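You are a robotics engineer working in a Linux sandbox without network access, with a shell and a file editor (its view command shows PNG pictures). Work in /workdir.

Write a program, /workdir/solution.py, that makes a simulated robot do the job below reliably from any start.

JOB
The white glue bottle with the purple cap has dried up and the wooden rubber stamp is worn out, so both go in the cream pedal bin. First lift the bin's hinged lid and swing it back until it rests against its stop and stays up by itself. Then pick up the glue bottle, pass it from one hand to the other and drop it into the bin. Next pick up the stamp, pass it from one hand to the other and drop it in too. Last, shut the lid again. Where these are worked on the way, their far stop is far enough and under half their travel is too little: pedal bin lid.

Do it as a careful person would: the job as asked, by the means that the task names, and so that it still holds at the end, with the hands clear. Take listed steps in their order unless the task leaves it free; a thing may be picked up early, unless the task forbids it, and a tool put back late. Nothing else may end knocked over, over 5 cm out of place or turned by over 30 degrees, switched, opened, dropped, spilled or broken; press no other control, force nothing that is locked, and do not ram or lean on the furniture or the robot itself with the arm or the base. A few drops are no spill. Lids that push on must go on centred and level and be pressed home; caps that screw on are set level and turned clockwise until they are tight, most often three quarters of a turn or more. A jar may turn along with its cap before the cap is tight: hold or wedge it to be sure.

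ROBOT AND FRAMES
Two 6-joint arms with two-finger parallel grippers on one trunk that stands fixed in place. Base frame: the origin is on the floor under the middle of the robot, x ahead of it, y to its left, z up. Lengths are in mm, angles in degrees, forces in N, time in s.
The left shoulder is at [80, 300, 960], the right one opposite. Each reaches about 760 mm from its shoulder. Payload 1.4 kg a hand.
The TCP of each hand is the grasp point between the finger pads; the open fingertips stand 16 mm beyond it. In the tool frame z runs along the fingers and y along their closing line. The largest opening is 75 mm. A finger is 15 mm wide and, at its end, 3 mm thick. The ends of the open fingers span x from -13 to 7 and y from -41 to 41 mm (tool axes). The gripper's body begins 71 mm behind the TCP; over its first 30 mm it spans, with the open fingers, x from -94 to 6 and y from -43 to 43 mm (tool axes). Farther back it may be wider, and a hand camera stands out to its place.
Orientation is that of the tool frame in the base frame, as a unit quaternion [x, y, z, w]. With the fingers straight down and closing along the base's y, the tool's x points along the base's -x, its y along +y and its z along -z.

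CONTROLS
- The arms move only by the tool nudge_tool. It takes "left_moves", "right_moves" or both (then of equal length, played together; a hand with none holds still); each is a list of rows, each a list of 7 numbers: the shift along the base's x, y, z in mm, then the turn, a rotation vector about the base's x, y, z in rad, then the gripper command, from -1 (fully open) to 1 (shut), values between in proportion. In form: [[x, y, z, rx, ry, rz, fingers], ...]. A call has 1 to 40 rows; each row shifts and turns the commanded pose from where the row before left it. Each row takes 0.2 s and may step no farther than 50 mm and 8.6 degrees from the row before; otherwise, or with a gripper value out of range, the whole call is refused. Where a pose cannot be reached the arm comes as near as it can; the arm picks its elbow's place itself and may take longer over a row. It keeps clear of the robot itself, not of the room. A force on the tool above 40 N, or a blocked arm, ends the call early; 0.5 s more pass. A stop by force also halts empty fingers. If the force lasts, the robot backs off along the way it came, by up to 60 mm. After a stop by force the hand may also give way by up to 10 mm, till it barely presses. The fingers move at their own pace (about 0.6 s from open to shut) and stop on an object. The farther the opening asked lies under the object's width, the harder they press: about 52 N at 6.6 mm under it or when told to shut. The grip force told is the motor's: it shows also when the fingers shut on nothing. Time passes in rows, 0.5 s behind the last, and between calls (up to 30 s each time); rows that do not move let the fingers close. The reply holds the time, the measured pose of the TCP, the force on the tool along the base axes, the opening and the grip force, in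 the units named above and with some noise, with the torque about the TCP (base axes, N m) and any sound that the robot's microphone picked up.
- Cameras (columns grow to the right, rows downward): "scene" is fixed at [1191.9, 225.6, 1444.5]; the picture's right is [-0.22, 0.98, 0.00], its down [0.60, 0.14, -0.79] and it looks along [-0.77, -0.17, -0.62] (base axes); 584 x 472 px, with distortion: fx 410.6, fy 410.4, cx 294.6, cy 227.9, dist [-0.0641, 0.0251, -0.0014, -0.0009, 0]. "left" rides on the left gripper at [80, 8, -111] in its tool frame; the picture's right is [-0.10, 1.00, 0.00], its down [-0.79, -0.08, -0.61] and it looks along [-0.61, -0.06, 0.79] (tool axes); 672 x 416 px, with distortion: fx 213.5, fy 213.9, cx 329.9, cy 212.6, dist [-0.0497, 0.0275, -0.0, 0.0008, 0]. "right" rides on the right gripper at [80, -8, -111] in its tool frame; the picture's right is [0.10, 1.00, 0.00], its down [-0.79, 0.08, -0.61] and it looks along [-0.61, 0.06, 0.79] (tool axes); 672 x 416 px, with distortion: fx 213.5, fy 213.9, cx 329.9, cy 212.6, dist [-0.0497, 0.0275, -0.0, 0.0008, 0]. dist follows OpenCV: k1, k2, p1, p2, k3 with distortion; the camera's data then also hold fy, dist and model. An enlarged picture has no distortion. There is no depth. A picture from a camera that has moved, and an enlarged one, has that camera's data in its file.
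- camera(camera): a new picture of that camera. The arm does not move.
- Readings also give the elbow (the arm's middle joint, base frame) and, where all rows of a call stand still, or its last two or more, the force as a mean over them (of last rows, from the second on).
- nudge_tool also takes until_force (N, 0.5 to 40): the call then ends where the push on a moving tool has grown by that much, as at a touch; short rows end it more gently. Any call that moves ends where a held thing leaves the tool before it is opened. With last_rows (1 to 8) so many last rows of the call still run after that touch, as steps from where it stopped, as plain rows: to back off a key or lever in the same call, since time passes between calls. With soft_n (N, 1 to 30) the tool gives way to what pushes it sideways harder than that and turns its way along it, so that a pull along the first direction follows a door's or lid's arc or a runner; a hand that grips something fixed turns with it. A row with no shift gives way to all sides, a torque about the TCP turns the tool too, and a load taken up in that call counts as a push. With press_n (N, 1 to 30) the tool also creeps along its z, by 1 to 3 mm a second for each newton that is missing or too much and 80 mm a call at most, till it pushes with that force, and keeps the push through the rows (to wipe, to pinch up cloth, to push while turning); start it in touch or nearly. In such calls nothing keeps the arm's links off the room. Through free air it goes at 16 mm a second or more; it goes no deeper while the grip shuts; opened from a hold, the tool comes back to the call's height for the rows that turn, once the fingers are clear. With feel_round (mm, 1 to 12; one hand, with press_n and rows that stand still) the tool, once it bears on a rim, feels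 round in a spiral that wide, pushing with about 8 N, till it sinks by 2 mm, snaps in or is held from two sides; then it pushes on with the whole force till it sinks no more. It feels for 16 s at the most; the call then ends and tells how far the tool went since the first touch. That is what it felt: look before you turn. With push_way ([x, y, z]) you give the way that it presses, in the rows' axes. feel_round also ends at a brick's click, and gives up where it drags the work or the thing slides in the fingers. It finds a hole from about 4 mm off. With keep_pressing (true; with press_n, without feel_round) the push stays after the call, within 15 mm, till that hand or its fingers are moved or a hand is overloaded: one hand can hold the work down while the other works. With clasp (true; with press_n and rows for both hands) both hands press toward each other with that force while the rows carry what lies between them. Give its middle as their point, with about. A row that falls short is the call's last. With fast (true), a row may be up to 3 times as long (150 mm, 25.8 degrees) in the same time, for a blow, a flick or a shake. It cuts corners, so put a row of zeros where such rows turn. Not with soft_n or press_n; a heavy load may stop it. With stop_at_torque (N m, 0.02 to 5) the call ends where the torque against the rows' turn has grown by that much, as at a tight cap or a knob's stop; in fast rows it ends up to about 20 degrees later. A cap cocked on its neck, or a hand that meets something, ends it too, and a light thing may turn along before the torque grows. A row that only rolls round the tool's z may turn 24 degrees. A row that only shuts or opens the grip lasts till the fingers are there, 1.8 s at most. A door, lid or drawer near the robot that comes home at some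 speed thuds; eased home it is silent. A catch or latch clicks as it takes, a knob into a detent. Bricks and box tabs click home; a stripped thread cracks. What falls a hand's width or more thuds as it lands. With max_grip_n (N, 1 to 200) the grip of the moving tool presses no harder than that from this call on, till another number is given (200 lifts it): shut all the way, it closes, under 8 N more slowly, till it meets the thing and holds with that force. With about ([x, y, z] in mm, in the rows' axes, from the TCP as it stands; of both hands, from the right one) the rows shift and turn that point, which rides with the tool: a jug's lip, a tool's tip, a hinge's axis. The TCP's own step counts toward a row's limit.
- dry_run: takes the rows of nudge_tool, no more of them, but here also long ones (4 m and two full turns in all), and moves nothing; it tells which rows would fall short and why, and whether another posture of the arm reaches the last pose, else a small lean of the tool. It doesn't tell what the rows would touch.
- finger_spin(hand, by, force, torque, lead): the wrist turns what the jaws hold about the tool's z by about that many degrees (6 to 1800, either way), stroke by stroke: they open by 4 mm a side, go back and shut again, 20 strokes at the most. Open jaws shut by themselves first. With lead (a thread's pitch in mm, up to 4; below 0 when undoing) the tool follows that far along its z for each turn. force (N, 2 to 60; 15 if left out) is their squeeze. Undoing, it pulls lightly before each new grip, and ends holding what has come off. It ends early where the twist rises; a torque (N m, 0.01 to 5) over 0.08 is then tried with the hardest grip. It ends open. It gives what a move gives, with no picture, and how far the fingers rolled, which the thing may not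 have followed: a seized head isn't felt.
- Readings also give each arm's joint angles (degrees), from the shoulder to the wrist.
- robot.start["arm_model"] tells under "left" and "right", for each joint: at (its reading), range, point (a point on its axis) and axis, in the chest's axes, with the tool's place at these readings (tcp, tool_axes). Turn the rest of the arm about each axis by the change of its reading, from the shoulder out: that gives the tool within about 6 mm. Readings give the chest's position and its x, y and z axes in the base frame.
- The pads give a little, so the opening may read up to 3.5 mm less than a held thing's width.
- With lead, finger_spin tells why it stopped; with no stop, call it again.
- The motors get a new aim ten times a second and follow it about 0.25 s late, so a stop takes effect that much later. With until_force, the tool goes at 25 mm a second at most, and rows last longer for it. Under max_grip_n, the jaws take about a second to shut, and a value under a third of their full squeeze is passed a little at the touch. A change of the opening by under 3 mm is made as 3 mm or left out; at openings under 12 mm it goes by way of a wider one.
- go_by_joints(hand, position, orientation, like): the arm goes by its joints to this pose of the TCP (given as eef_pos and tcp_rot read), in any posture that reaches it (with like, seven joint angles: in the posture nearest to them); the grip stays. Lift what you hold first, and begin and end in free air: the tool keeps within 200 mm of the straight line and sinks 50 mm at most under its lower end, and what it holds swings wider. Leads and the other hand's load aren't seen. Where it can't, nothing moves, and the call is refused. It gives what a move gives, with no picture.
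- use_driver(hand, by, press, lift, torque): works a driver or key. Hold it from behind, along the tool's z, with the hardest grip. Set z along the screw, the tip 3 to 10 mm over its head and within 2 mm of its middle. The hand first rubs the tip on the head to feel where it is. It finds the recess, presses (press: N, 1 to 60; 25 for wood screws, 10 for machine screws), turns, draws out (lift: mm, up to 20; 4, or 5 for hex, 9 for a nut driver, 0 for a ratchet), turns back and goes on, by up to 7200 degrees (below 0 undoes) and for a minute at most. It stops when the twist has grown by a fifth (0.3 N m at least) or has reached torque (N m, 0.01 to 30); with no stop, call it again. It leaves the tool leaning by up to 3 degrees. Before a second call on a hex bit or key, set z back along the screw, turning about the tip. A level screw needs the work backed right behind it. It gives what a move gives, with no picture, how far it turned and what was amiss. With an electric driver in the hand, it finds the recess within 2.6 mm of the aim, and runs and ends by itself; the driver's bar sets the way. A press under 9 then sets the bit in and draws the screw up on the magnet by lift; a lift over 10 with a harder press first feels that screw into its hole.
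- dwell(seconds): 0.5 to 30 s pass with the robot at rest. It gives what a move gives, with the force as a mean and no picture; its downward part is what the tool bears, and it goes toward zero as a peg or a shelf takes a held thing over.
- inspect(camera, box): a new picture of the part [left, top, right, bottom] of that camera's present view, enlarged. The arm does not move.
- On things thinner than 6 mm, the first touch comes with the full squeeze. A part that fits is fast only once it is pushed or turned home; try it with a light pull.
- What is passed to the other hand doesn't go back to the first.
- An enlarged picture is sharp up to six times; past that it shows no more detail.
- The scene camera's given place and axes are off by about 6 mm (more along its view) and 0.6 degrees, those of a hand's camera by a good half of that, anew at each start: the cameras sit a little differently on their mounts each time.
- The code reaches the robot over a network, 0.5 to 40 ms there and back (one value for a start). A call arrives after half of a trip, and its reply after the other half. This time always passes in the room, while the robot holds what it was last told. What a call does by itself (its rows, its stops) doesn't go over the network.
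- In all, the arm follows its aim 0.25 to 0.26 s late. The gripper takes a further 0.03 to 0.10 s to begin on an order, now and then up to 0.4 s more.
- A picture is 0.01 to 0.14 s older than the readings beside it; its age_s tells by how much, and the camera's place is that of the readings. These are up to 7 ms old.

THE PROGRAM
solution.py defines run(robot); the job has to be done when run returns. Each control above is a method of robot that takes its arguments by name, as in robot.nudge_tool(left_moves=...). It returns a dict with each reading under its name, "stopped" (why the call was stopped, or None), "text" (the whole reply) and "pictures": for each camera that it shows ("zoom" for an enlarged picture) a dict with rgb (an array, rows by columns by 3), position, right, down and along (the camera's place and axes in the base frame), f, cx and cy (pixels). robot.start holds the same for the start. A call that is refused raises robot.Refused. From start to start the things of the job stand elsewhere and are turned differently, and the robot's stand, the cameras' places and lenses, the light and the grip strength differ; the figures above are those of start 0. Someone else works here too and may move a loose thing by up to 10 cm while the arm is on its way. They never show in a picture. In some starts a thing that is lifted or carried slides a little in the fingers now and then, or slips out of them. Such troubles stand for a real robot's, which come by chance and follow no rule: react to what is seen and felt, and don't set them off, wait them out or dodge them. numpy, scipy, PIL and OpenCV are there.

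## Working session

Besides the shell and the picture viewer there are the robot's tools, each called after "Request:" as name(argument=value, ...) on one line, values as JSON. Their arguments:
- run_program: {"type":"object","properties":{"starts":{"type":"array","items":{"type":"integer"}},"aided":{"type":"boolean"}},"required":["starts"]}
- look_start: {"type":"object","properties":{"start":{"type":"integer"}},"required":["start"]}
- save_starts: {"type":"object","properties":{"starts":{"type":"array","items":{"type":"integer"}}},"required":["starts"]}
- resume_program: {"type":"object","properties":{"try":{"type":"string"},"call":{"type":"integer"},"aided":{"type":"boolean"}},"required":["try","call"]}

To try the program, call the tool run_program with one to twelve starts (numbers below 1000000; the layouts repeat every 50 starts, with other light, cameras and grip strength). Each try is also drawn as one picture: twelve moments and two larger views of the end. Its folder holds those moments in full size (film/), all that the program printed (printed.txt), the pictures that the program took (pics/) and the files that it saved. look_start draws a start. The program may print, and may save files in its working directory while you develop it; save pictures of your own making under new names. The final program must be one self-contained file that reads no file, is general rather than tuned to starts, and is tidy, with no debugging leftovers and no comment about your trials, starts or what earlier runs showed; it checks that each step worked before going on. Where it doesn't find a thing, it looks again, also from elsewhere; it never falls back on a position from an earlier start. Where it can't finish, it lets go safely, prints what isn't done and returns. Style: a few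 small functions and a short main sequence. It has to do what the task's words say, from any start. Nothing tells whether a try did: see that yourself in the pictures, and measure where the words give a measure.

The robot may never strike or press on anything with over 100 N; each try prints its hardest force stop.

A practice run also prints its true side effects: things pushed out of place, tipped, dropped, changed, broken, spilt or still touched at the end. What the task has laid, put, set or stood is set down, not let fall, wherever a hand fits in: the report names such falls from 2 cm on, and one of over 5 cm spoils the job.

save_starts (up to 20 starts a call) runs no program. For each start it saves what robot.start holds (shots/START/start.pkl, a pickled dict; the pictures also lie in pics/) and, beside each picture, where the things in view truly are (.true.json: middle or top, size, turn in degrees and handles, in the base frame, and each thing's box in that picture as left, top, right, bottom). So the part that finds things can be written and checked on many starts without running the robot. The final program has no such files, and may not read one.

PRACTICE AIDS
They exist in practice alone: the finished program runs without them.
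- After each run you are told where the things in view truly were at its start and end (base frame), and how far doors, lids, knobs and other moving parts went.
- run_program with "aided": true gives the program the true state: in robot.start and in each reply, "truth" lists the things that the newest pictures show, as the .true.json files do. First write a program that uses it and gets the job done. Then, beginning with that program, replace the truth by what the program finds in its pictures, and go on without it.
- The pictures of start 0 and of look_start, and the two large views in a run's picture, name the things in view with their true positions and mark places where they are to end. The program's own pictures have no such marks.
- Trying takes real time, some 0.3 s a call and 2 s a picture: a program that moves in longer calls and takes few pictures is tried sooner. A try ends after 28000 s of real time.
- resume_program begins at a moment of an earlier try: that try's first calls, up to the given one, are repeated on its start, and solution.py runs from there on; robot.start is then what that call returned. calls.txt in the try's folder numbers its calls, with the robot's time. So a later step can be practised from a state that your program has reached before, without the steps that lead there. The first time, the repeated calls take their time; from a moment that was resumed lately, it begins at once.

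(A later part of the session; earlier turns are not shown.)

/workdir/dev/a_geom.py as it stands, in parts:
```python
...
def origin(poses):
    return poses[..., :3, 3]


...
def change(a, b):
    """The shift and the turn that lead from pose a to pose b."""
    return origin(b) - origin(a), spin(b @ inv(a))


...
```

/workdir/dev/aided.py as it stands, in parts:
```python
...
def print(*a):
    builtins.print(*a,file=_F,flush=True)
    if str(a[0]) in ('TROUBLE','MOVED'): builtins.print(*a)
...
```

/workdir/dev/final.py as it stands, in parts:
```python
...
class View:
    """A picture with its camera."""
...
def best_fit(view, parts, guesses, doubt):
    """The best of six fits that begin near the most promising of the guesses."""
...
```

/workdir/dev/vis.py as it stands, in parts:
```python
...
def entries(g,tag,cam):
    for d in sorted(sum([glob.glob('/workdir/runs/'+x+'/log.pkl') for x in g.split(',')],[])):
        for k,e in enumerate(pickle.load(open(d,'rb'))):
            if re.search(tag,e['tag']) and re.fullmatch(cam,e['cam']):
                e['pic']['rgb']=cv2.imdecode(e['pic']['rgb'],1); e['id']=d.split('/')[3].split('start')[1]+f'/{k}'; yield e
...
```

```bash
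cd /workdir/dev && cat c_fit.py d_eyes.py
```

```text
# ---------------------------------------------------------------- fitting shapes to pictures

# Tones are the logarithms of red, green and blue; these weights bring out a hue in them.
HUES = {"purple": (0.3, -1.3, 1), "green": (-1, 1, 0), "wood": (0.4, 0.6, -1)}


def ramp(value, low, high):
    return np.clip((value - low) / (high - low), 0, 1)


def contrast(a, b):
    """The difference between tones; a change of hue counts more than one of light."""
    red, green, blue = np.moveaxis(a - b, -1, 0)
    return np.sqrt(green ** 2 + 3 * (red - green) ** 2 + 3 * (blue - green) ** 2)


def edge_match(colour, inner, outer, clutter):
    """How well the tones on the two sides of an outline suit a part of that colour, 0 to 1."""
    if colour in HUES:
        hue = np.float32(HUES[colour])
        suits = ramp(inner @ hue, 0.15, 0.3) * ramp((inner - outer) @ hue, -0.12, 0.15)
    elif colour == "dark":
        suits = ramp(outer[..., 1] - inner[..., 1], 0, 0.3)
    else:
        suits = ramp(inner[..., 1], 3.6 if colour == "cream" else 0, 4.4)
    step = contrast(inner, outer)
    return suits * step / (step + clutter)


class View:
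    """A picture with its camera."""

    def __init__(self, picture, mount_error=(0, 0, 0)):
        axes = Rotation.from_matrix(np.array([picture[k] for k in ("right", "down", "along")]).T)
        self.pose = pose(picture["position"], axes.as_rotvec(degrees=True)) @ pose(mount_error)
        self.focal = np.array([picture["f"], picture.get("fy", picture["f"])])
        self.centre = np.array([picture["cx"], picture["cy"]])
        self.dist = picture.get("dist", (0, 0))
        self.size = np.array(picture["rgb"].shape[1::-1])
        self.tones = tones = np.log(np.asarray(picture["rgb"], np.float32) + 10)
        self.blurred = cache(lambda a, b: cv2.blur(cv2.blur(tones, (a, a)), (b, b)))

    def bulge(self, flat):
        square = np.minimum(dot(flat, flat), 4)[..., None]
        return 1 + square * (self.dist[0] + square * self.dist[1])

    def depth(self, points):
        return np.maximum((points - origin(self.pose)) @ self.pose[:3, 2], 10)

    def scale(self, point):
        """Pixels per mm at a point."""
        return self.focal[0] / self.depth(point)

    def pixels(self, points):
        flat = (points - origin(self.pose)) @ self.pose[:3, :2] / self.depth(points)[..., None]
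        return self.centre + self.focal * flat * self.bulge(flat)

    def points(self, pixels, depths):
        flat = seen = (pixels - self.centre) / self.focal
        for _ in range(5):
            flat = seen / self.bulge(flat)
        return place(self.pose, np.c_[flat, np.ones(len(flat))] * depths[:, None])

    def shows(self, pixels):
        return ((pixels > 2) & (pixels < self.size - 3)).all(-1)

    def outline(self, parts, at):
        """The outline of the parts at a pose: by colour, points in their frame and normals."""
        colours = np.concatenate([[colour] * len(faces) for colour, faces in parts])
        faces = place(at, np.vstack([faces for _, faces in parts]))
        middles, polygons = faces.mean(1), np.int32(16 * self.pixels(faces))
        rays = middles - origin(self.pose)
        front = np.flatnonzero(dot(np.cross(faces[:, 2] - faces[:, 0], faces[:, 3] - faces[:, 1]), rays) < 0)
        shown = np.full(self.size[::-1], -1, np.int16)
        for k in front[np.argsort(-norm(rays[front], axis=1))].tolist():
            cv2.fillConvexPoly(shown, polygons[k], k, shift=4)
        found = []
        for colour in np.unique(colours):
            region = np.uint8(np.r_[colours == colour, False]).take(shown)
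            for line in cv2.findContours(region, cv2.RETR_EXTERNAL, cv2.CHAIN_APPROX_NONE)[0]:
                line = line[:, 0]
                normals = unit(np.roll(line, -4, 0) - np.roll(line, 4, 0))[:, ::-1] * (-1, 1)
                keep = np.flatnonzero(self.shows(line))[::2 + len(line) // 130]
                if len(keep) > 8:
                    depths = self.depth(middles[shown[line[keep, 1], line[keep, 0]]])
                    found.append((colour, place(inv(at), self.points(line[keep], depths)), normals[keep]))
        return found

    def scorer(self, parts, at, grain):
        """A function that rates poses near this one by edges about grain mm wide."""
        outline = self.outline(parts, at)
        width = max(1.2, grain * self.scale(origin(at)))
        tones = self.blurred(int(width) | 1, int(1.4 * width + 1) | 1)

        def score(poses):
            marks = [np.zeros((len(poses), 1))]
            for colour, points, normals in outline:
                pixels = self.pixels(place(poses, points))
                inner, outer, before, after = (sample(tones, pixels + sign * width * way)
                                               for way in (normals, normals[:, ::-1] * (1, -1)) for sign in (-1, 1))
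                marks.append(edge_match(colour, inner, outer, 1.5 * contrast(before, after) + 0.08))
            return np.hstack(marks).mean(1)
        return score


def sample(image, pixels):
    return cv2.remap(image, np.float32(pixels), None, cv2.INTER_LINEAR, borderMode=cv2.BORDER_REPLICATE)


def fit(view, parts, guess, doubt, coarsest):
    """Draw a guessed pose to the edges in the view. Returns its score, 0 to 1, and the pose.

    doubt tells how far off the guess may be: shifts along, then turns about, the base axes.
    """
    def poses(errors):
        return moved(guess, errors[..., :3] * doubt[:3], errors[..., 3:] * doubt[3:])

    error, spread = np.zeros(6), np.eye(6)
    for grain in np.geomspace(coarsest, 0.8, 5):
        score = view.scorer(parts, poses(error), grain)
        spread = spread + np.diag(np.minimum(grain / np.array(doubt), 0.5) ** 2)
        for _ in range(3):
            errors = rng.multivariate_normal(error, spread, 300)
            chosen = errors[np.argsort(0.004 * dot(errors, errors) - score(poses(errors)))[:25]]
            error, spread = chosen.mean(0), (chosen - error).T @ (chosen - error) / len(chosen)
    return view.scorer(parts, poses(error), grain)(poses(error)[None])[0], poses(error)


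def best_fit(view, parts, guesses, doubt):
    """The best of six fits that begin near the most promising of the guesses."""
    errors = rng.normal(0, 0.7, (80, 6)) * doubt
    starts = moved(np.array(guesses)[:, None], errors[:, :3], errors[:, 3:])
    marks = np.array([view.scorer(parts, at, 3)(near) for at, near in zip(guesses, starts)])
    fits = []
    for k, grain in zip(np.resize(np.argsort(-marks.max(1))[:4], 6), (2.5, 4, 3, 2.5, 3.5, 2)):
        fits.append(fit(view, parts, starts[k, marks[k].argmax()], doubt, grain))
        marks[k, marks[k].argmax()] = 0
    return max(fits, key=lambda found: found[0])


def patches(view, colour, points, inner, outer):
    """How well the view shows at each point a patch of the colour, with a radius between these."""
    rings = inner * CIRCLE[::2] @ (X, Y), outer * CIRCLE[::2] @ view.pose[:3, :2].T
    sides = [sample(view.blurred(1, 3), view.pixels(points[:, None] + ring)) for ring in rings]
    steep = ramp(unit(origin(view.pose) - points)[:, 2], 0.25, 0.5)
    return edge_match(colour, *sides, 0.08).mean(1) * steep * view.shows(view.pixels(points))


def peaks(view, points, marks, apart, count):
    """The points with the best marks that lie so far apart in the view."""
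    pixels = view.pixels(points)
    while count and marks.max() > 0.08:
        k, count = marks.argmax(), count - 1
        yield points[k]
        marks = marks * (norm(pixels - pixels[k], axis=1) > apart * view.scale(points[k]))


def grid(area, heights, step):
    return np.stack(np.meshgrid(*[np.arange(a, b, step) for a, b in zip(*area)], heights), -1).reshape(-1, 3)


# ---------------------------------------------------------------- looking

FINGERTIPS = np.array([(5.8, -39.4, 15), (5.8, 39.4, 15)])      # of the open hand, in the tool frame
DOUBT = {"scene": (8, 8, 3, 0.5, 0.5, 8), "left": (9, 9, 9, 3, 3, 5), "right": (9, 9, 9, 3, 3, 5)}
# Scores of a fit: enough where a thing is expected, enough in a search, enough to end the search.
GLIMPSED, SEEN, SURE = 0.33, 0.42, 0.55


class Eyes:
    """The three cameras. What they find is entered in the room."""

    def __init__(self, robot, room):
        self.robot, self.room = robot, room
        self.mount_errors = {camera: np.zeros(3) for camera in DOUBT}

    def view(self, camera):
        return View(self.robot.camera(camera=camera)["pictures"][camera], self.mount_errors[camera])

    def zoom(self, camera, view, points, border):
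        """An enlarged picture of the part of a view that holds the points and a border round them."""
        pixels = np.clip(view.pixels(points), 0, view.size)
        reach = np.ptp(pixels, axis=0) / 2 + border * view.scale(points.mean(0))
        half = np.clip((reach / view.size).max(), 1 / 12, 1 / 2) * view.size
        middle = np.clip((pixels.min(0) + pixels.max(0)) / 2, half, view.size - half)
        reply = self.robot.inspect(camera=camera, box=np.r_[middle - half, middle + half].astype(int).tolist())
        return View(reply["pictures"]["zoom"], self.mount_errors[camera])

    def calibrate_hand(self, side, tool):
        """Learn where a hand's camera sits from where it sees the dark fingertips against the wall."""
        tips = place(tool, FINGERTIPS)
        view = self.zoom(side, self.view(side), tips, 25)
        light = cv2.blur(view.tones.mean(-1), (3, 3))
        labels = cv2.connectedComponents(np.uint8(light < np.median(light) - 0.5))[1]
        dark = np.argwhere(labels)
        if len(dark):
            nearest = dark[cKDTree(dark[:, ::-1]).query(view.pixels(tips - 15 * tool[:3, 2]))[1]]
            ends = [np.argwhere(labels == labels[row, column])[:30, ::-1].mean(0) for row, column in nearest]
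            rays = view.points(np.array(ends), view.depth(tips)) - origin(view.pose)
            rays *= norm(tips[0] - tips[1]) / max(norm(rays[0] - rays[1]), 1)
            error = place(inv(view.pose), tips - rays).mean(0)
            if norm(error) < 18:
                self.mount_errors[side] = error

    def calibrate_scene(self, shift):
        """Shift the scene camera, and with it all that it has found."""
        self.mount_errors["scene"] += shift @ View(self.robot.start["pictures"]["scene"]).pose[:3, :3]
        self.room.bin = moved(self.room.bin, shift)
        self.room.things = {thing: moved(at, shift) for thing, at in self.room.things.items()}

    def find_bin(self, camera):
        """Search the view for the bin and measure the angle of its lid."""
        view, doubt = self.view(camera), np.multiply(DOUBT[camera], (2, 2, 2, 1, 1, 0.5))
        area = grid([(250, -50), (850, 500)], RIM, 10)
        fits = [(*fit(view, bin_parts(angle), pose(spot), doubt, 10), angle)
                for angle, colour in ((0, "cream"), (LID_STOP, "dark"))
                for spot in peaks(view, area, patches(view, colour, area, 100, 140), 40, 3)]
        if not fits:
            return False
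        _, at, angle = max(fits, key=lambda found: found[0])
        close = self.zoom(camera, view, corners(LID_PARTS, at @ lid_pose([0, angle])), 50)
        score, seen = best_fit(close, bin_parts(angle), [at], doubt / 2)
        if angle:
            lids = seen @ lid_pose(np.arange(70, 100, 3))
            angle = spin(inv(seen) @ best_fit(close, LID_PARTS, lids, (1, 1, 1, 2, 0.2, 0.2))[1])[0]
        if score > SEEN:
            self.room.bin, self.room.lid_angle = levelled(pose(RIM * Z), seen), angle
        return score > SEEN

    def find(self, camera, thing, view=None):
        """Search the chest's top for a thing, standing or lying."""
        view, head = view or self.view(camera), pose(thing.head * Z)
        heads = (pose(TOP * Z) @ turn(Z, np.arange(0, 360, 15))[:, None] @ thing.rests @ head).reshape(-1, 4, 4)
        area = grid(origin(self.room.bin)[:2] + TOP_AREA, origin(heads)[:2, 2], 5)
        area = area[self.room.inside_top(area) > 10]
        marks = (patches(view, thing.parts[0][0], area, 0.35 * thing.head_width, 0.7 * thing.head_width)
                 * patches(view, thing.parts[1][0], area * (1, 1, 0) + (TOP + 14) * Z, 10, 40))
        eye, best = origin(view.pose), SEEN
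        for spot in peaks(view, area, marks, 0.7 * thing.head_width, 4):
            along = (origin(heads)[:, 2:] - eye[2]) / (spot[2] - eye[2])
            guesses = moved(heads, eye + along * (spot - eye) - origin(heads))
            guesses = guesses[self.room.inside_top(origin(guesses)) > 0]
            close = self.zoom(camera, view, spot[None], thing.head + 30)
            score, seen = best_fit(close, placed(inv(head), thing.parts), guesses, DOUBT[camera])
            if score > best:
                best = score
                self.room.things[thing] = levelled(guesses[span(guesses, seen).argmin()], seen) @ inv(head)
            if best > SURE:
                break
        return best > SEEN

    def sight(self, side, parts, guesses, what):
        """The pose, near one of the guesses, at which a hand's camera sees the parts."""
        close = self.zoom(side, self.view(side), corners(parts, guesses), 30)
        score, seen = best_fit(close, parts, guesses, DOUBT[side])
        if score < GLIMPSED:
            raise Trouble(f"the {side} hand does not see the {what} where it should be")
        return seen
```

```bash
cd /workdir/dev && cat e_job.py spy.py; ls; ls ..
```

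```text
# ---------------------------------------------------------------- the job

class Job:
    """The steps of the job. Each checks its result and raises Trouble where that is amiss."""

    def __init__(self, robot):
        self.room = Room()
        self.arms, self.eyes = Arms(robot, self.room), Eyes(robot, self.room)
        self.errors = (Trouble, robot.Refused)
        self.on_top, self.passed = [BOTTLE, STAMP, JAR], []

    def attempt(self, step, *arguments):
        """Do a step; after a trouble, get the hands clear and go on from what is then the case."""
        for _ in range(6):
            try:
                step(*arguments)
                return True
            except self.errors as trouble:
                print(f"Trouble: {trouble}.")
                self.clear_hands()
                with suppress(*self.errors):
                    self.look_at_bin()
        return False

    def clear_hands(self):
        """Withdraw each hand but the one that is to keep hold of a thing."""
        keeper = min(self.arms.loads, default=None)
        for side in OTHER:
            if side != keeper and self.room.bin is not None:
                with suppress(*self.errors):
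                    self.withdraw(side)

    def withdraw(self, side):
        arms = self.arms
        arms.grip(side, max(arms.asked[side], 55))
        away = back(arms.tool(side), 70)
        here, there = arms.margin(side, np.array([arms.tool(side), away]))
        if span(arms.tool(side), REST[side]) > 50 and there > min(here, 0):
            arms.follow(side, [away], speed=100)
        arms.go(side, REST[side])

    def get_ready(self):
        for side in OTHER:
            self.arms.follow(side, [moved(self.arms.tool(side), 60 * Z), REST[side]])
            self.eyes.calibrate_hand(side, self.arms.tool(side))
        self.look_at_bin()
        self.look_round(self.on_top)

    def look_at_bin(self):
        if not any(self.eyes.find_bin(camera) for camera in ("scene", "left", "right")):
            raise Trouble("the bin is not to be seen")

    def look_round(self, things):
        """Find things on the chest, if need be from the right hand. Returns those not found."""
        view = self.eyes.view("scene")
        missing = [thing for thing in things if not self.eyes.find("scene", thing, view)]
        for lookout in LOOKOUTS:
            if missing:
                self.arms.go("right", lookout)
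                missing = [thing for thing in missing if not self.eyes.find("right", thing)]
        return missing

    def close_in(self, side, parts, goal, distance, what):
        """Steer a hand to a goal by its own camera; the parts are given in the goal's frame."""
        goal = self.eyes.sight(side, parts, [goal], what)
        self.arms.follow(side, [back(goal, distance + 20), back(goal, distance)], speed=70)
        goal = self.eyes.sight(side, parts, [goal], what)
        self.arms.settle(side, goal, 2)

    def take_tab(self):
        arms, room = self.arms, self.room
        grasp, lid = at_tab(room.lid_angle), lid_pose(room.lid_angle)
        goal = room.bin @ grasp
        arms.go("left", moved(back(goal, 55), 35 * lid[:3, 2]))
        arms.grip("left", 45)
        self.close_in("left", placed(inv(grasp), bin_parts(room.lid_angle)), goal, 20, "lid")
        if room.lid_angle == 0:
            self.eyes.calibrate_scene(change(goal, arms.tool("left"))[0] * (1, 1, 0))
        if not 2.5 < arms.grip("left", 0, force=16) < 18:
            raise Trouble("the fingers missed the lid's tab")

    def turn_lid(self, angle, speed):
        """Lead the held tab along its arc, from the angle at which the hand is now."""
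        tool = self.arms.tool("left")
        _, y, z = origin(inv(self.room.bin @ lid_pose(0)) @ tool)
        arc = self.room.bin @ at_tab(np.linspace(np.degrees(np.arctan2(z, y)), angle, 25))
        self.arms.follow("left", moved(arc, *change(arc[0], tool)), speed)

    def swing_lid(self, angle):
        """Swing the lid to one of its ends, ease it home there and check that it stays."""
        way = 1 if angle == LID_STOP else -1
        for _ in range(2):
            if way * (angle - self.room.lid_angle) > 2:
                self.take_tab()
                self.turn_lid(angle - 7 * way, speed=80)
                self.turn_lid(angle + 3 * way, speed=15)
                self.arms.ease_open("left", 40)
                self.withdraw("left")
                self.look_at_bin()
        if way * (angle - self.room.lid_angle) > 5:
            raise Trouble(f"the lid stands at {self.room.lid_angle:.0f} degrees")

    def hover_over(self, side, thing):
        """Bring a hand above a thing, following it if it is moved meanwhile. Returns the grasp."""
        arms, things = self.arms, self.room.things
        grasp = head_grasp(arms, side, thing)
        for _ in range(4):
            arms.go(side, hover(things[thing] @ grasp))
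            view = self.eyes.view("scene")
            for other in self.on_top:
                if other is not thing:
                    self.eyes.find("scene", other, view)
            if not self.eyes.find(side, thing) and not self.eyes.find("scene", thing, view):
                del things[thing]
                raise Trouble(f"the {thing.name} is no longer in sight")
            grasp = head_grasp(arms, side, thing)
            if span(arms.tool(side), hover(things[thing] @ grasp)) < 50:
                return grasp
        raise Trouble(f"the {thing.name} is not where it seemed to be")

    def pick_up(self, side, thing):
        arms = self.arms
        grasp = self.hover_over(side, thing)
        arms.grip(side, thing.head_width + 30)
        self.close_in(side, placed(inv(grasp), thing.parts), self.room.things[thing] @ grasp, 10, thing.name)
        if abs(arms.grip(side, 0) - thing.head_width + 1) > 6:
            raise Trouble(f"the fingers missed the head of the {thing.name}")
        arms.loads[side] = thing, inv(grasp)
        del self.room.things[thing]
        arms.follow(side, [moved(arms.tool(side), 45 * Z)], speed=80)

    def look_in_hand(self, side):
        """See how the load sits in the fingers, where it may have slid or swung."""
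        (thing, in_hand), tool = self.arms.loads[side], self.arms.tool(side)
        seen = self.eyes.sight(side, placed(in_hand, thing.parts), tool @ turn(Y, np.arange(-90, 91, 7.5)), thing.name)
        self.arms.loads[side] = thing, inv(tool) @ seen @ in_hand

    def pass_over(self, thing):
        """The left hand takes the thing by its foot; only then does the right hand let go."""
        arms = self.arms
        with suppress(Trouble):
            self.look_in_hand("right")
        offer, grasp = meeting(arms)
        arms.go("right", offer)
        goal = arms.tool("right") @ arms.loads["right"][1] @ grasp
        arms.grip("left", WIDE)
        arms.go("left", back(goal, 80))
        self.close_in("left", placed(inv(grasp), thing.parts), goal, 55, thing.name)
        if abs(arms.grip("left", 0) - thing.foot_width) > 7:
            raise Trouble(f"the left hand missed the {thing.name}")
        arms.loads["left"] = thing, inv(grasp)
        self.withdraw("right")
        self.passed.append(thing)

    def drop_in_bin(self, thing):
        arms = self.arms
        goal = over_bin(arms)
        arms.go("left", moved(goal, 135 * Z))
        parts = placed(inv(goal) @ self.room.bin, bin_parts(LID_STOP))
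        goal = levelled(goal, self.eyes.sight("left", parts, [goal], "open bin"))
        arms.follow("left", [moved(goal, 110 * Z), goal], speed=100)
        arms.grip("left", WIDE)
        if arms.grip("left", 0) > 5:
            raise Trouble(f"the {thing.name} is caught in the fingers")
        self.on_top.remove(thing)
        arms.follow("left", [moved(goal, 135 * Z)])

    def throw_away(self, thing):
        if thing in self.on_top and not self.arms.loads:
            if thing not in self.room.things and thing in self.look_round([thing]):
                raise Trouble(f"the {thing.name} is not on the chest")
            self.pick_up("left" if thing in self.passed else "right", thing)
        if "right" in self.arms.loads:
            self.pass_over(thing)
        if "left" in self.arms.loads:
            self.drop_in_bin(thing)
        self.arms.go("left", REST["left"])

    def give_up(self):
        """Set down on the chest what a hand still holds, and get the hands clear."""
        for side in list(self.arms.loads):
            with suppress(*self.errors):
                goal = on_chest(self.arms, side)
                self.arms.go(side, moved(goal, 40 * Z))
                self.arms.settle(side, goal, 5)
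                self.arms.grip(side, WIDE)
        self.clear_hands()


def run(robot):
    job = Job(robot)
    steps = [("find the bin", job.get_ready),
             ("open the lid", job.swing_lid, LID_STOP),
             ("throw the glue bottle away", job.throw_away, BOTTLE),
             ("throw the stamp away", job.throw_away, STAMP),
             ("shut the lid", job.swing_lid, 0)]
    while steps and job.attempt(*steps[0][1:]):
        steps.pop(0)
    if steps:
        job.give_up()
        print("Not done: " + ", ".join(step[0] for step in steps) + ".")
    else:
        print("The glue bottle and the stamp are in the bin and its lid is shut.")


# ======================= DEV WRAPPER
import pickle,time,sys,traceback
np.set_printoptions(precision=1,suppress=True,linewidth=170)
_F=open('dbg.txt','w')
def dbg(*a): print(*a,file=_F,flush=True)
LOG=[]; TAG=['']
class Spy:
    def __init__(s,r): s.r=r; s.start=r.start; s.Refused=r.Refused; s.T={}; s.last=r.start; s.tr(r.start); s.n=0
    def tr(s,r):
        for t in r.get('truth',[]): s.T[t['name']]=t
    def nudge_tool(s,**k):
        k=hook(s,k)
        r=s.last=s.r.nudge_tool(**k); h=list(k)[0][:-6]; s.n+=1; s.tr(r)
        dbg('     ',s.n,h,len(k[h+'_moves']),'t',r['time'],r[h+'_eef_pos'],'F',r[h+'_ft_force'],'gap',r['left_finger_gap'],r['right_finger_gap'],r[h+'_grip_force'],r['stopped'] or '',[l[:90] for l in r['text'].split('\n') if not l.startswith(('left_','right_','chest','time','stopped')) and 'allow' not in l] or '')
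        return r
    def keep(s,cam,r,key):
        s.tr(r); s.n+=1; p=dict(r['pictures'][key]); p['rgb']=cv2.imencode('.png',p['rgb'])[1]
        LOG.append(dict(tag=' '.join(TAG[1:]),cam=cam,pic=p,truth=dict(s.T),now={k:v for k,v in s.last.items() if k not in('pictures','text','truth')},err=JOB.eyes.mount_errors[cam.rstrip('z')].copy(),fits=[],bin=JOB.room.bin)); return r
    def camera(s,camera): return s.keep(camera,s.r.camera(camera=camera),camera)
    def inspect(s,camera,box): return s.keep(camera+'z',s.r.inspect(camera=camera,box=box),'zoom')
def hook(s,k): return k
NAMES={BOTTLE:'glue bottle',STAMP:'rubber stamp',JAR:'glue jar'}
def _wrap(cls,name):
    f=getattr(cls,name)
    def g(self,*a,**k):
        t=' '.join([name]+[getattr(x,'name',str(x)) for x in a if isinstance(x,(str,int,Thing))]); TAG.append(t); dbg(' '*len(TAG)+t)
        try:
            r=f(self,*a,**k); T=SPY.T
            if name=='find':
                th=a[1]; t=T.get(NAMES[th])
                if r: at=self.room.things[th]; c=place(at,{BOTTLE:87.5,STAMP:39,JAR:27}[th]*Z)[0]; dbg('FOUND',a[0],th.name,c,'tilt',round(np.degrees(np.arccos(min(1,at[2,2])))),*(('err',c-t['centre'],round((np.degrees(np.arctan2(at[1,0],at[0,0]))-t['yaw']+90)%180-90),t['tilt']) if t else ()))
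                else: dbg('MISSED',a[0],th.name,t and t['centre'])
            if name=='find_bin': dbg('BIN',r,*((origin(self.room.bin),spin(self.room.bin)[2].round(1),round(self.room.lid_angle,1)) if r else ()),*(('true',T['pedal bin']['centre'],T['pedal bin']['yaw'],T['pedal bin lid']['now']) if T else ()))
            if name.startswith('calibrate'): dbg('CAL',self.mount_errors)
            if name=='turn_lid' and T: dbg('LID',T['pedal bin lid']['now'],T['pedal bin']['centre'],T['pedal bin']['tilt'])
            if name in('close_in',) and T:
                t=T[{'lid':'pedal bin lid','stamp':'rubber stamp'}.get(a[-1],a[-1])]; dbg('TRUEINTOOL',a[-1],place(inv(self.arms.tool(a[0])),t.get('handles',[t['centre']])[0])[0])
            return r
        except Trouble as e:
            if not hasattr(e,'told'): e.told=1; dbg('TROUBLE',e)
            raise
        finally: TAG.pop()
    setattr(cls,name,g)
for n in 'withdraw close_in take_tab turn_lid swing_lid hover_over pick_up look_in_hand pass_over drop_in_bin give_up'.split(): _wrap(Job,n)
for n in 'calibrate_hand calibrate_scene find_bin find'.split(): _wrap(Eyes,n)
_bf=best_fit
def best_fit(view,parts,guesses,doubt):
    t0=time.process_time(); s,at=_bf(view,parts,guesses,doubt); g=np.array(guesses); k=span(g,at).argmin()
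    dbg('FIT',len(LOG)-1,TAG[-1],round(s,2),f'{k}/{len(g)}',*change(g[k],at),round(time.process_time()-t0,1)); LOG[-1]['fits'].append(dict(parts=parts,guesses=g,doubt=doubt,score=s,at=at)); return s,at
_Job=Job; _run=run
def Job(r):
    global JOB; JOB=_Job(r); return JOB
def run(robot):
    global SPY; SPY=Spy(robot)
    try: _run(SPY)
    finally: pickle.dump(LOG,open('log.pkl','wb'))
a_geom.py
aided.py
b_move.py
base.py
bench.py
c_fit.py
c_see0.py
d_eyes.py
e_job.py
f.py
final.py
lib.py
mk.sh
mont.py
old
p2.py
p3.py
refit.py
refit2.py
refit3.py
show.py
spy.py
st.py
t1.py
t2.py
t3.py
t4.py
t5.py
t6.py
t7.py
t8.py
tile.py
tr.py
v1.py
v2.py
v3.py
v4.py
v5.py
vis.py
dev
pics
runs
shots
solution.py
start0
view
```

```bash
cd /workdir/dev && cat f.py st.py lib.py vis.py; ls ../runs; ls ../runs/*009* | head -30
```

```text
exec(open('vis.py').read())
# f.py cols size run:idx,idx ...
for a in sys.argv[3:]:
    r,ks=a.split(':'); L=pickle.load(open(glob.glob(f'/workdir/runs/{r.replace("/","_start")}/log.pkl')[0],'rb'))
    for k in ks.split(','):
        e=L[int(k.rstrip('w'))]; p=dict(e['pic']); p['rgb']=cv2.imdecode(p['rgb'],1); v=View(p,e['err'])
        draw(p,v,[(f['parts'],f['at'],c) for f,c in zip(e['fits'],(G,RED,RED,RED))],f'{r}:{k} '+' '.join('%.2f'%f['score'] for f in e['fits']),crop='w' not in k,size=int(sys.argv[2]))
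flush(int(sys.argv[1]))
import sys,glob,re,numpy as np
np.set_printoptions(precision=1,suppress=True,linewidth=200)
S={};E={}
num=lambda s:np.array([float(x) for x in re.findall(r'-?\d+\.?\d*',s)])
for f in sorted(sum([glob.glob(f'/workdir/runs/{g}/dbg.txt') for g in sys.argv[1:]],[])):
    r=f.split('/')[3].replace('_start','/'); pend=[]; ctx=''
    for l in open(f):
        w=l.split()
        if w[0]=='FIT':
            m=re.match(r'FIT (\d+) (.*?) (\d\.\d+) (\d+)/(\d+) (\[.*\])',l); k,t,s=m[1],m[2],float(m[3])
            if t.startswith('find '): pend.append((s,f'{r}:{k}'))
            else:
                if t.startswith('find_bin') and m[5]!='1': t+=' lid'
                S.setdefault(t,[]).append((s,f'{r}:{k}'))
                if not t.startswith('find'): n=len(S[t])%2 if t.startswith('close') else ''; E.setdefault(f'{t} {n}',[]).append(num(m[6]))
        elif w[0] in('FOUND','MISSED'):
            t=re.match(r'\w+ ([a-z ]+)',l)[1].strip(); pend.sort()
            if w[0]=='FOUND':
                b=pend.pop(); e=num(l.split('err')[1]) if 'err' in l else np.zeros(5)
                if np.hypot(*e[:2])>35 or ('jar' not in t and abs(e[3])>15 and e[4]<10): print('WRONG',b,l.strip())
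                S.setdefault('find '+t,[]).append(b)
                if 'jar' not in t: E.setdefault('find '+t,[]).append(e[:4])
            for s,k in pend: S.setdefault('neg '+t,[]).append((-s,k))
            pend=[]
        elif w[0]=='BIN' and w[1]=='True' and 'true' in l: v=num(l); E.setdefault('bin %d'%(v[9]>45),[]).append(np.r_[v[:2]-v[5:7],v[3],v[4]-v[9]])
        elif w[0]=='TROUBLE' or 'stopped' in l or 'reach' in l or ('thud' in l and not ctx.startswith('drop')): print(r,ctx,'|',' '.join(w)[:190])
        elif w[0] in('turn_lid','drop_in_bin','pick_up','pass_over','take_tab'): ctx=' '.join(w)
        elif w[0]=='TRUEINTOOL' and w[1]=='lid': E.setdefault('tab in tool',[]).append(num(l))
for t,x in sorted(S.items()): x.sort(); print(t,len(x),'med',x[len(x)//2][0],' '.join(f'{s}@{k}' for s,k in x[:3]))
for t,x in sorted(E.items()): x=np.array(x); print(t,len(x),'mean',x.mean(0).round().astype(int),'sd',x.std(0).round().astype(int),'max',abs(x).max(0).round().astype(int))
import numpy as np, cv2, json, pickle
from scipy.spatial.transform import Rotation as Rot
from scipy.optimize import least_squares
np.set_printoptions(precision=1,suppress=True,linewidth=170)
def start(i): return pickle.load(open(f'/workdir/shots/{i}/start.pkl','rb'))
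def truth(i,cams=('left','right','scene')):
    T={}
    for c in cams:
        for t in json.load(open(f'/workdir/shots/{i}/pics/000_{c}.true.json'))['things']: T[t['name']]=t
    return T
def loadpic(path):
    p=json.load(open(path[:-4]+'.json'))
    p={k:(np.array(v) if isinstance(v,list) else v) for k,v in p.items()}
    p['rgb']=cv2.imread(path)[:,:,::-1].copy(); return p
def camR(p): return Rot.from_matrix(np.array([p['right'],p['down'],p['along']]).T).as_matrix()
def proj(p,X,R=None,t=None):
    R=camR(p) if R is None else R; t=p['position'] if t is None else t
    c=(np.asarray(X,float)-t)@R
    x,y=c[...,0]/c[...,2],c[...,1]/c[...,2]
    k1,k2,p1,p2,k3=p.get('dist',np.zeros(5)); r=x*x+y*y; g=1+k1*r+k2*r*r+k3*r**3
    u=x*g+2*p1*x*y+p2*(r+2*x*x); v=y*g+p1*(r+2*y*y)+2*p2*x*y
    return np.stack([p['f']*u+p['cx'],p.get('fy',p['f'])*v+p['cy']],-1)
def ray(p,uv):
    K=np.array([[p['f'],0,p['cx']],[0,p.get('fy',p['f']),p['cy']],[0,0,1]])
    n=cv2.undistortPointsIter(np.asarray(uv,float).reshape(-1,1,2),K,np.array(p.get('dist',np.zeros(5)),float),None,None,(3,50,1e-9)).reshape(-1,2)
    d=np.c_[n,np.ones(len(n))]@camR(p).T
    return (d/np.linalg.norm(d,axis=1)[:,None]).reshape(np.shape(uv)[:-1]+(3,))
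def onz(p,uv,z):
    d=ray(p,uv); return p['position']+d*((z-p['position'][2])/d[...,2:3])
class Kin:
    def __init__(s,m):
        k=[0,1,3,4,5,6]
        s.at=np.radians(m['at'])[k]; s.lo,s.hi=np.radians(m['range'])[k].T
        s.pt=np.array(m['point'])[k]+[0,0,960]; s.ax=np.array(m['axis'])[k]; s.ax/=np.linalg.norm(s.ax,axis=1)[:,None]
        s.p=np.array(m['tcp'])+[0,0,960]; s.R=Rot.from_matrix(np.array(m['tool_axes']).T).as_matrix()
    def fk(s,q):
        Rs=Rot.from_rotvec(s.ax*(q-s.at)[:,None]).as_matrix()
        R=np.eye(3);t=np.zeros(3);P=[];A=[]
        for i in range(6):
            P.append(R@s.pt[i]+t);A.append(R@s.ax[i])
            t=t+R@(s.pt[i]-Rs[i]@s.pt[i]);R=R@Rs[i]
        return R@s.p+t,R@s.R,np.array(P),np.array(A)
    def ik(s,p,R,q=None,n=60):
        q=s.at.copy() if q is None else q.copy()
        for _ in range(n):
            p1,R1,P,A=s.fk(q)
            e=np.r_[p-p1,200*Rot.from_matrix(R@R1.T).as_rotvec()]
            if np.linalg.norm(e)<.1: break
            J=np.c_[np.cross(A,p1-P),200*A].T
            d=J.T@np.linalg.solve(J@J.T+25*np.eye(6),e)
            d*=min(1,.4/np.abs(d).max())
            q=np.clip(q+d,s.lo,s.hi)
        return q,np.linalg.norm(e)
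import pickle,glob,re,time,sys,json
exec(open('/workdir/dev/a_geom.py').read()+open('/workdir/dev/b_move.py').read()+open('/workdir/dev/c_fit.py').read())
np.set_printoptions(precision=1,suppress=True,linewidth=170,floatmode='fixed')
def entries(g,tag,cam):
    for d in sorted(sum([glob.glob('/workdir/runs/'+x+'/log.pkl') for x in g.split(',')],[])):
        for k,e in enumerate(pickle.load(open(d,'rb'))):
            if re.search(tag,e['tag']) and re.fullmatch(cam,e['cam']):
                e['pic']['rgb']=cv2.imdecode(e['pic']['rgb'],1); e['id']=d.split('/')[3].split('start')[1]+f'/{k}'; yield e
def tool(e,h): return pose(e['now'][h+'_eef_pos'],Rotation.from_quat(e['now'][h+'_tcp_rot']).as_rotvec(degrees=True))
IM=[]
def draw(pic,v,sets,text='',crop=True,size=300):
    im=np.ascontiguousarray(pic['rgb'][:,:,::-1]).copy(); P=[]
    for parts,at,col in sets:
        for c,p,n in v.outline(parts,at): P+=[(uv,col) for uv in v.pixels(place(at,p))]
    A=np.array([p for p,_ in P]) if P and crop else np.array([[0,0],v.size])
    m=(A.min(0)+A.max(0))/2; h=(A.max(0)-A.min(0)).max()/2*(1.25 if crop else 1); s=size/2/h
    im=cv2.warpAffine(im,np.array([[s,0,size/2-s*m[0]],[0,s,size/2-s*m[1]]]),(size,size))
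    for uv,col in P: cv2.circle(im,tuple(int(round(a*4)) for a in (uv-m)*s+size/2),3,col,-1,cv2.LINE_AA,2)
    cv2.putText(im,text,(2,12),0,.42,(255,255,0),1); IM.append(im)
def flush(n=5,out='/workdir/view/a.png'):
    while len(IM)%n: IM.append(IM[0]*0)
    cv2.imwrite(out,np.vstack([np.hstack(IM[k:k+n]) for k in range(0,len(IM),n)])); IM.clear()
NAMES={BOTTLE:'glue bottle',STAMP:'rubber stamp',JAR:'glue jar'}
G=(0,255,0);RED=(0,0,255)
002_start0
003_start0
004_start0
005_start0
006_start0
006_start10
006_start2
006_start3
007_start1
007_start13
007_start16
007_start18
007_start19
007_start4
007_start5
007_start6
007_start7
007_start8
008_start50
008_start51
008_start52
008_start55
009_start50
009_start51
009_start52
009_start55
009_start56
009_start63
../runs/009_start50:
calls.txt
dbg.txt
film
film.png
log.pkl
pics
printed.txt
solution.py

../runs/009_start51:
calls.txt
dbg.txt
film
film.png
log.pkl
pics
printed.txt
solution.py

../runs/009_start52:
calls.txt
dbg.txt
film
film.png
log.pkl
pics
printed.txt
solution.py
```

```bash
cd /workdir/dev && grep -H "FIT.*drop_in_bin" ../runs/009*/dbg.txt | sed 's#../runs/##'; df -h /workdir | tail -1; du -sh ../runs
```

```text
009_start50/dbg.txt:FIT 54 drop_in_bin glue bottle 0.32 0/1 [ -0.6   8.  -14.4] [-1.6  0.8  1.4] 1.5
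009_start50/dbg.txt:FIT 58 drop_in_bin glue bottle 0.32 0/1 [ -2.2  -5.  -14.3] [-0.   1.8  1.7] 0.8
009_start50/dbg.txt:FIT 62 drop_in_bin glue bottle 0.35 0/1 [ -3.8  -5.1 -16.2] [-3.   1.3  3.2] 1.1
009_start50/dbg.txt:FIT 78 drop_in_bin stamp 0.53 0/1 [  1.6  -5.  -13.8] [-0.6  2.5  0.2] 1.1
009_start51/dbg.txt:FIT 35 drop_in_bin glue bottle 0.39 0/1 [22.5 -3.8  7.7] [ 1.2 -2.2 -2.8] 1.2
009_start51/dbg.txt:FIT 51 drop_in_bin stamp 0.47 0/1 [28.3 -7.9 -6.6] [-1.8 -1.3 -5.1] 0.9
009_start52/dbg.txt:FIT 35 drop_in_bin glue bottle 0.34 0/1 [ -0.  -10.8  -9.3] [ 1.3  4.3 -1.4] 1.3
009_start52/dbg.txt:FIT 51 drop_in_bin stamp 0.55 0/1 [ -9.7  -9.  -13.5] [-2.5 -0.1  2.3] 0.6
009_start55/dbg.txt:FIT 32 drop_in_bin glue bottle 0.45 0/1 [43.9 -6.9  2.1] [-2.6 -2.6 -7.9] 1.2
009_start55/dbg.txt:FIT 49 drop_in_bin stamp 0.56 0/1 [ 40.  -10.5  -6.2] [-4.4 -2.5 -6. ] 1.2
009_start56/dbg.txt:FIT 35 drop_in_bin glue bottle 0.41 0/1 [ -0.1   1.6 -10.9] [-1.5  0.5  1.8] 1.2
009_start56/dbg.txt:FIT 51 drop_in_bin stamp 0.5 0/1 [ -3.9  -2.4 -18. ] [-3.2  1.4  1. ] 0.8
009_start63/dbg.txt:FIT 43 drop_in_bin glue bottle 0.34 0/1 [20.2 -3.4 -9.4] [-5.5  1.4 -5.6] 0.9
009_start63/dbg.txt:FIT 61 drop_in_bin stamp 0.54 0/1 [ 12.4  -4.  -14. ] [-4.9  4.  -5.3] 0.8
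/dev/vda        252G  2.5G   79G   4% /
1.1G	../runs
```

```bash
cd /workdir/dev && OMP_NUM_THREADS=1 python3 f.py 3 500 009/50:54w,78w 009/55:32w,49w 009/63:43w 009/51:35w
```

```text
(no output)
```

View /workdir/view/a.png

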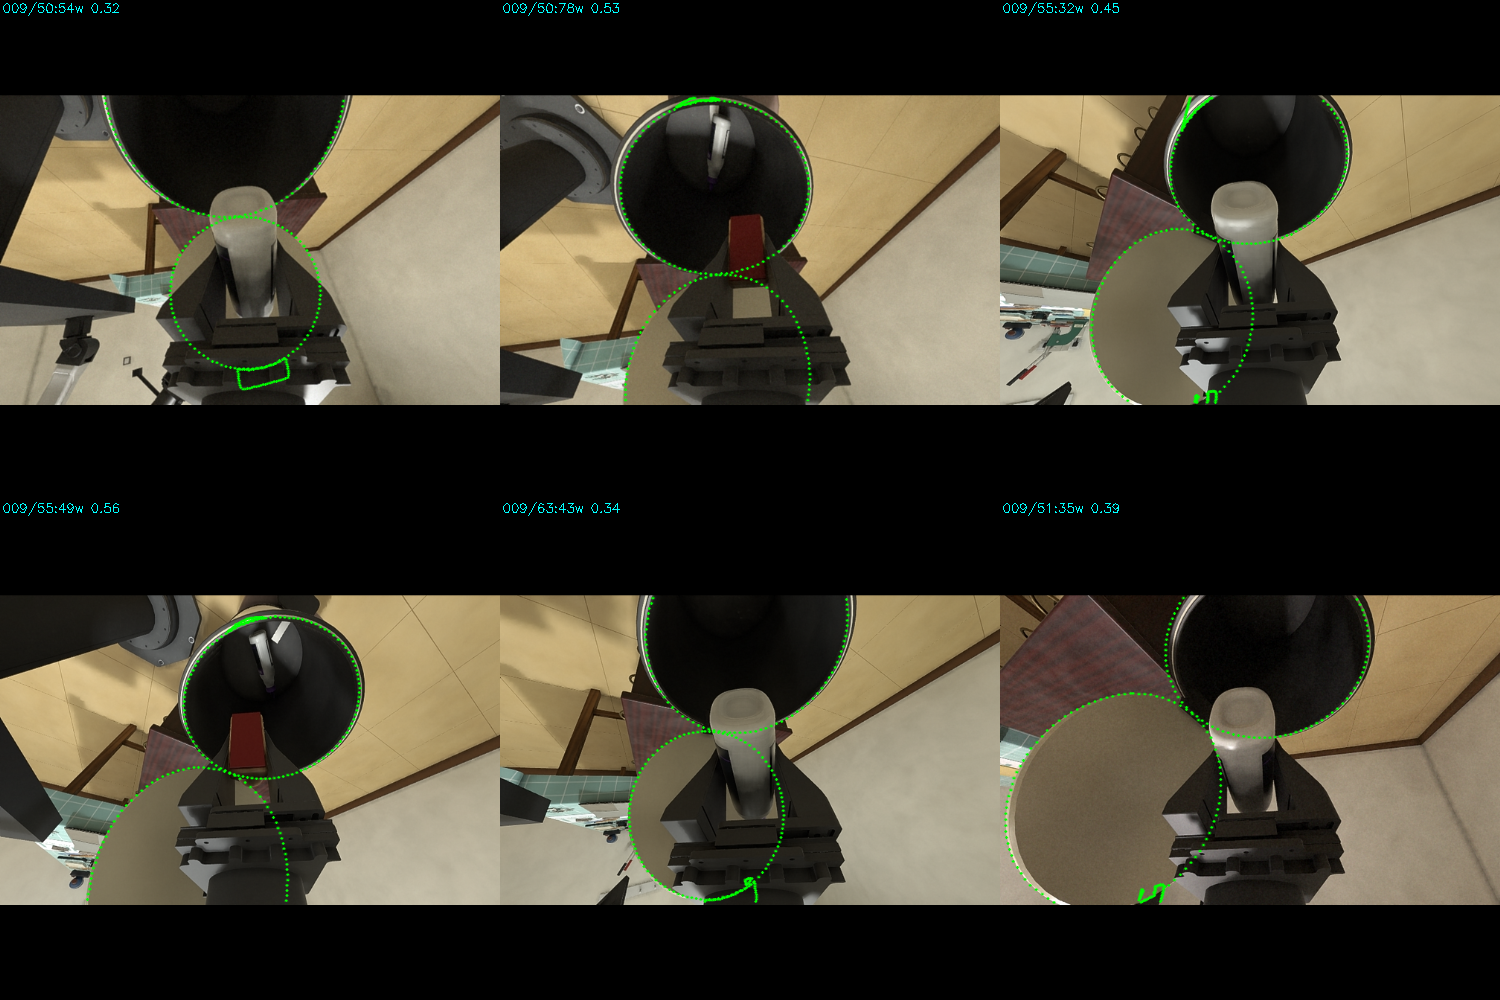

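```bash
cd /workdir/dev && cat > v6.py <<'E'
exec(open('vis.py').read())
for e in entries('009*','drop_in_bin','leftz'):
    if not e['fits']: continue
    f=e['fits'][0]; v=View(e['pic'],e['err']); g=f['guesses'][0]
    out=[]
    for parts in (f['parts'][:2],f['parts'][1:2]):
        s,at=best_fit(v,parts,[g],f['doubt']); out+=[round(s,2),*change(g,at)]
    print(e['id'],round(f['score'],2),*change(g,f['at']),'|',*out,'binerr',origin(e['bin'])[:2]-e['truth']['pedal bin']['centre'][:2])
E
OMP_NUM_THREADS=1 python3 v6.py
```

```text
50/54 0.32 [ -0.6   8.0 -14.4] [-1.6  0.8  1.4] | 0.65 [  2.5   6.7 -15.7] [-0.9  2.3  1.6] 0.65 [  1.3   4.2 -15.2] [0.1 1.7 2.9] binerr [ -5.7 -11.6]
50/58 0.32 [ -2.2  -5.0 -14.3] [-0.0  1.8  1.7] | 0.65 [ -1.5  -4.8 -14.8] [ 0.1  1.7 -0.2] 0.65 [ -1.6  -5.8 -13.7] [ 0.6  1.2 -0.4] binerr [-1.8 -3.3]
50/62 0.35 [ -3.8  -5.1 -16.2] [-3.0  1.3  3.2] | 0.64 [ -0.0  -8.1 -13.3] [ 0.9  1.2 -5.2] 0.64 [ -3.6  -7.0 -13.6] [0.1 1.1 2.4] binerr [-0.6 -1.4]
50/78 0.53 [  1.6  -5.0 -13.8] [-0.6  2.5  0.2] | 0.66 [ -1.8  -4.3 -10.4] [0.5 0.8 2.3] 0.69 [ -2.3  -3.6 -10.1] [1.6 1.1 2.8] binerr [-0.6 -0.4]
51/35 0.39 [22.5 -3.8  7.7] [ 1.2 -2.2 -2.8] | 0.57 [30.1  1.9 11.8] [-3.8 -0.3 -8.6] 0.58 [32.2 -0.4  1.4] [-0.0 -2.2 -1.1] binerr [-12.4   1.5]
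51/51 0.47 [28.3 -7.9 -6.6] [-1.8 -1.3 -5.1] | 0.68 [27.0 -7.5 -6.7] [ 1.5 -1.5 -1.5] 0.68 [26.9 -7.5 -6.8] [ 1.4 -1.6 -1.0] binerr [-12.4   1.5]
52/35 0.34 [ -0.0 -10.8  -9.3] [ 1.3  4.3 -1.4] | 0.64 [ -2.4 -10.2 -12.2] [-1.7  2.9  4.8] 0.63 [ -2.7 -10.7 -11.9] [-1.0  2.7  4.9] binerr [2.4 0.7]
52/51 0.55 [ -9.7  -9.0 -13.5] [-2.5 -0.1  2.3] | 0.69 [ -8.2 -11.3 -12.6] [-0.4  0.1 -4.6] 0.69 [ -9.8  -8.4 -13.0] [-0.7  0.6  4.1] binerr [2.4 0.7]
55/32 0.45 [43.9 -6.9  2.1] [-2.6 -2.6 -7.9] | 0.64 [42.4 -8.4  0.4] [-0.2 -1.8 -2.4] 0.57 [40.6 -3.7  5.6] [ 0.6  0.5 -0.1] binerr [-21.4  -4.1]
55/49 0.56 [ 40.0 -10.5  -6.2] [-4.4 -2.5 -6.0] | 0.64 [37.8 -8.8 -6.5] [-0.3 -1.9 -3.3] 0.65 [ 35.1 -12.3  -6.6] [-2.5 -1.9  5.7] binerr [-22.4  -4.1]
56/35 0.41 [ -0.1   1.6 -10.9] [-1.5  0.5  1.8] | 0.6 [  9.4  -0.2 -14.4] [-1.8  3.3  7.6] 0.61 [  9.3  -0.4 -13.6] [-1.5  3.8  8.2] binerr [-4.1 -3.2]
56/51 0.5 [ -3.9  -2.4 -18.0] [-3.2  1.4  1.0] | 0.71 [ -1.8   0.3 -14.9] [0.3 2.8 1.1] 0.69 [ -1.9  -3.1 -16.7] [-0.9  0.5 -3.2] binerr [-4.1 -3.2]
63/43 0.34 [20.2 -3.4 -9.4] [-5.5  1.4 -5.6] | 0.65 [ 16.6  -5.6 -11.2] [-2.1  1.2  1.9] 0.66 [ 17.5  -5.0 -11.4] [-2.1  1.1 -0.1] binerr [-13.0  -9.6]
63/61 0.54 [ 12.4  -4.0 -14.0] [-4.9  4.0 -5.3] | 0.69 [  5.3  -1.5 -12.2] [-2.5 -0.5  7.3] 0.69 [  8.0  -4.2 -12.6] [-3.0 -0.5 -5.9] binerr [-13.0  -9.6]
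```

```bash
cd /workdir/dev && OMP_NUM_THREADS=1 python3 f.py 3 500 009/63:21w 009/50:28w,34w; grep -h "left the\|leaves\|slipp" ../runs/*/printed.txt ../runs/*/dbg.txt | cut -c1-260 | head; grep -H "BIN\|CAL" ../runs/009*/dbg.txt | sed 's#../runs/009_start##' | cut -c1-200 | grep -v "scene': array(\[0., 0., 0"
```

```text
TROUBLE the left arm was stopped: stopped in row 5 (left hand): the held thing left the tool; the commanded pose is now the measured one
TROUBLE the glue bottle slipped out of the right hand
    left 12 t 147.6 [521.1, 305.3, 1008.1] F [-1.4, 0.5, 3.0] gap 4.9 75.1 35.9 stopped in row 5 (left hand): the held thing left the tool; the commanded pose is now the measured one ['stopped in row 5 (left hand): the held thing left the tool; the commanded p
TROUBLE the left arm was stopped: stopped in row 5 (left hand): the held thing left the tool; the commanded pose is now the measured one
    right 6 t 47.5 [537.1, -141.7, 891.0] F [1.1, 1.1, -2.0] gap 74.9 0.0 40.6 stopped in row 6 (right hand): the held thing left the tool; the commanded pose is now the measured one ['stopped in row 6 (right hand): the held thing left the tool; the commanded 
TROUBLE the glue bottle slipped out of the right hand
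50/dbg.txt:BIN True [581.8 217.4 789. ] -0.9 0 true [590.0, 220.0, 612.0] 180.0 -0.0
50/dbg.txt:CAL {'scene': array([-6.3,  3. , -2.2]), 'left': array([-0.2, -0.7,  7.8]), 'right': array([ 2.2,  6. , -4.8])}
50/dbg.txt:BIN True [584.  204.8 789. ] 2.5 92.0 true [590.0, 220.0, 612.0] 180.0 94.0
50/dbg.txt:BIN True [581.3 207.4 789. ] 4.0 91.5 true [590.0, 220.0, 612.0] 180.0 94.0
50/dbg.txt:BIN True [585.2 215.7 789. ] 3.0 93.5 true [587.0, 219.0, 612.0] -178.0 94.0
50/dbg.txt:BIN True [586.4 217.6 789. ] 1.6 93.4 true [587.0, 219.0, 612.0] -178.0 94.0
50/dbg.txt:BIN True [586.4 217.7 789. ] 1.8 0 true [588.0, 218.0, 612.0] -178.0 -0.0
51/dbg.txt:BIN True [538.1 284.8 789. ] -0.5 0 true [540.0, 270.0, 612.0] 180.0 -0.0
51/dbg.txt:CAL {'scene': array([ -4.7, -11.1,  13.2]), 'left': array([0.3, 0.2, 2.8]), 'right': array([ 1.6, -0.6, -0. ])}
51/dbg.txt:BIN True [527.6 271.5 789. ] 0.2 93.8 true [540.0, 270.0, 612.0] -180.0 94.0
51/dbg.txt:BIN True [526.5 272.1 789. ] -0.6 0 true [541.0, 270.0, 612.0] 180.0 -0.0
52/dbg.txt:BIN True [596.  158.3 789. ] 0.5 0 true [590.0, 170.0, 612.0] 180.0 -0.0
52/dbg.txt:CAL {'scene': array([ 8.9,  6.1, -5. ]), 'left': array([-4.4, -0.3,  5.2]), 'right': array([-1.8, -0.6, -3.3])}
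52/dbg.txt:BIN True [591.4 168.7 789. ] 1.8 92.1 true [590.0, 170.0, 612.0] 180.0 94.0
52/dbg.txt:BIN True [590.5 169.1 789. ] 2.4 0 true [589.0, 169.0, 612.0] -178.0 -0.0
55/dbg.txt:BIN True [480.5 167.  789. ] -0.1 0 true [490.0, 170.0, 612.0] 180.0 -0.0
55/dbg.txt:CAL {'scene': array([ 8.1, -2.9,  3.6]), 'left': array([-0.8,  2.4, -1.5]), 'right': array([-0. ,  2.5,  8.3])}
55/dbg.txt:BIN True [468.6 165.9 789. ] -0.9 93.5 true [490.0, 170.0, 612.0] 180.0 94.0
55/dbg.txt:BIN True [476.3 173.1 789. ] -2.6 0 true [494.0, 172.0, 612.0] 178.0 -0.0
56/dbg.txt:BIN True [587.9 177.7 789. ] -1.6 0 true [590.0, 170.0, 612.0] 180.0 -0.0
56/dbg.txt:CAL {'scene': array([-7.8, -6.7,  4.6]), 'left': array([-2. , -3.2,  1.2]), 'right': array([-0.3, -2.6, -1.3])}
56/dbg.txt:BIN True [585.9 165.8 789. ] -0.5 93.6 true [590.0, 170.0, 612.0] 180.0 94.0
56/dbg.txt:BIN True [585.3 166.4 789. ] -1.0 0 true [590.0, 170.0, 612.0] 179.0 -0.0
63/dbg.txt:BIN True [545.2 166.9 789. ] 0.2 0 true [540.0, 170.0, 612.0] 180.0 -0.0
63/dbg.txt:CAL {'scene': array([15.2, -0.3,  0.3]), 'left': array([ 1.2, -3.5,  3.6]), 'right': array([-0.8, -3.4, -1.2])}
63/dbg.txt:BIN True [525.7 160.2 789. ] 2.9 90.8 true [540.0, 170.0, 612.0] 180.0 94.0
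63/dbg.txt:BIN True [526.  159.4 789. ] 3.1 90.8 true [540.0, 170.0, 612.0] 180.0 94.0
63/dbg.txt:BIN True [531.2 171.2 789. ] 0.2 0 true [540.0, 169.0, 612.0] -180.0 -0.0
```

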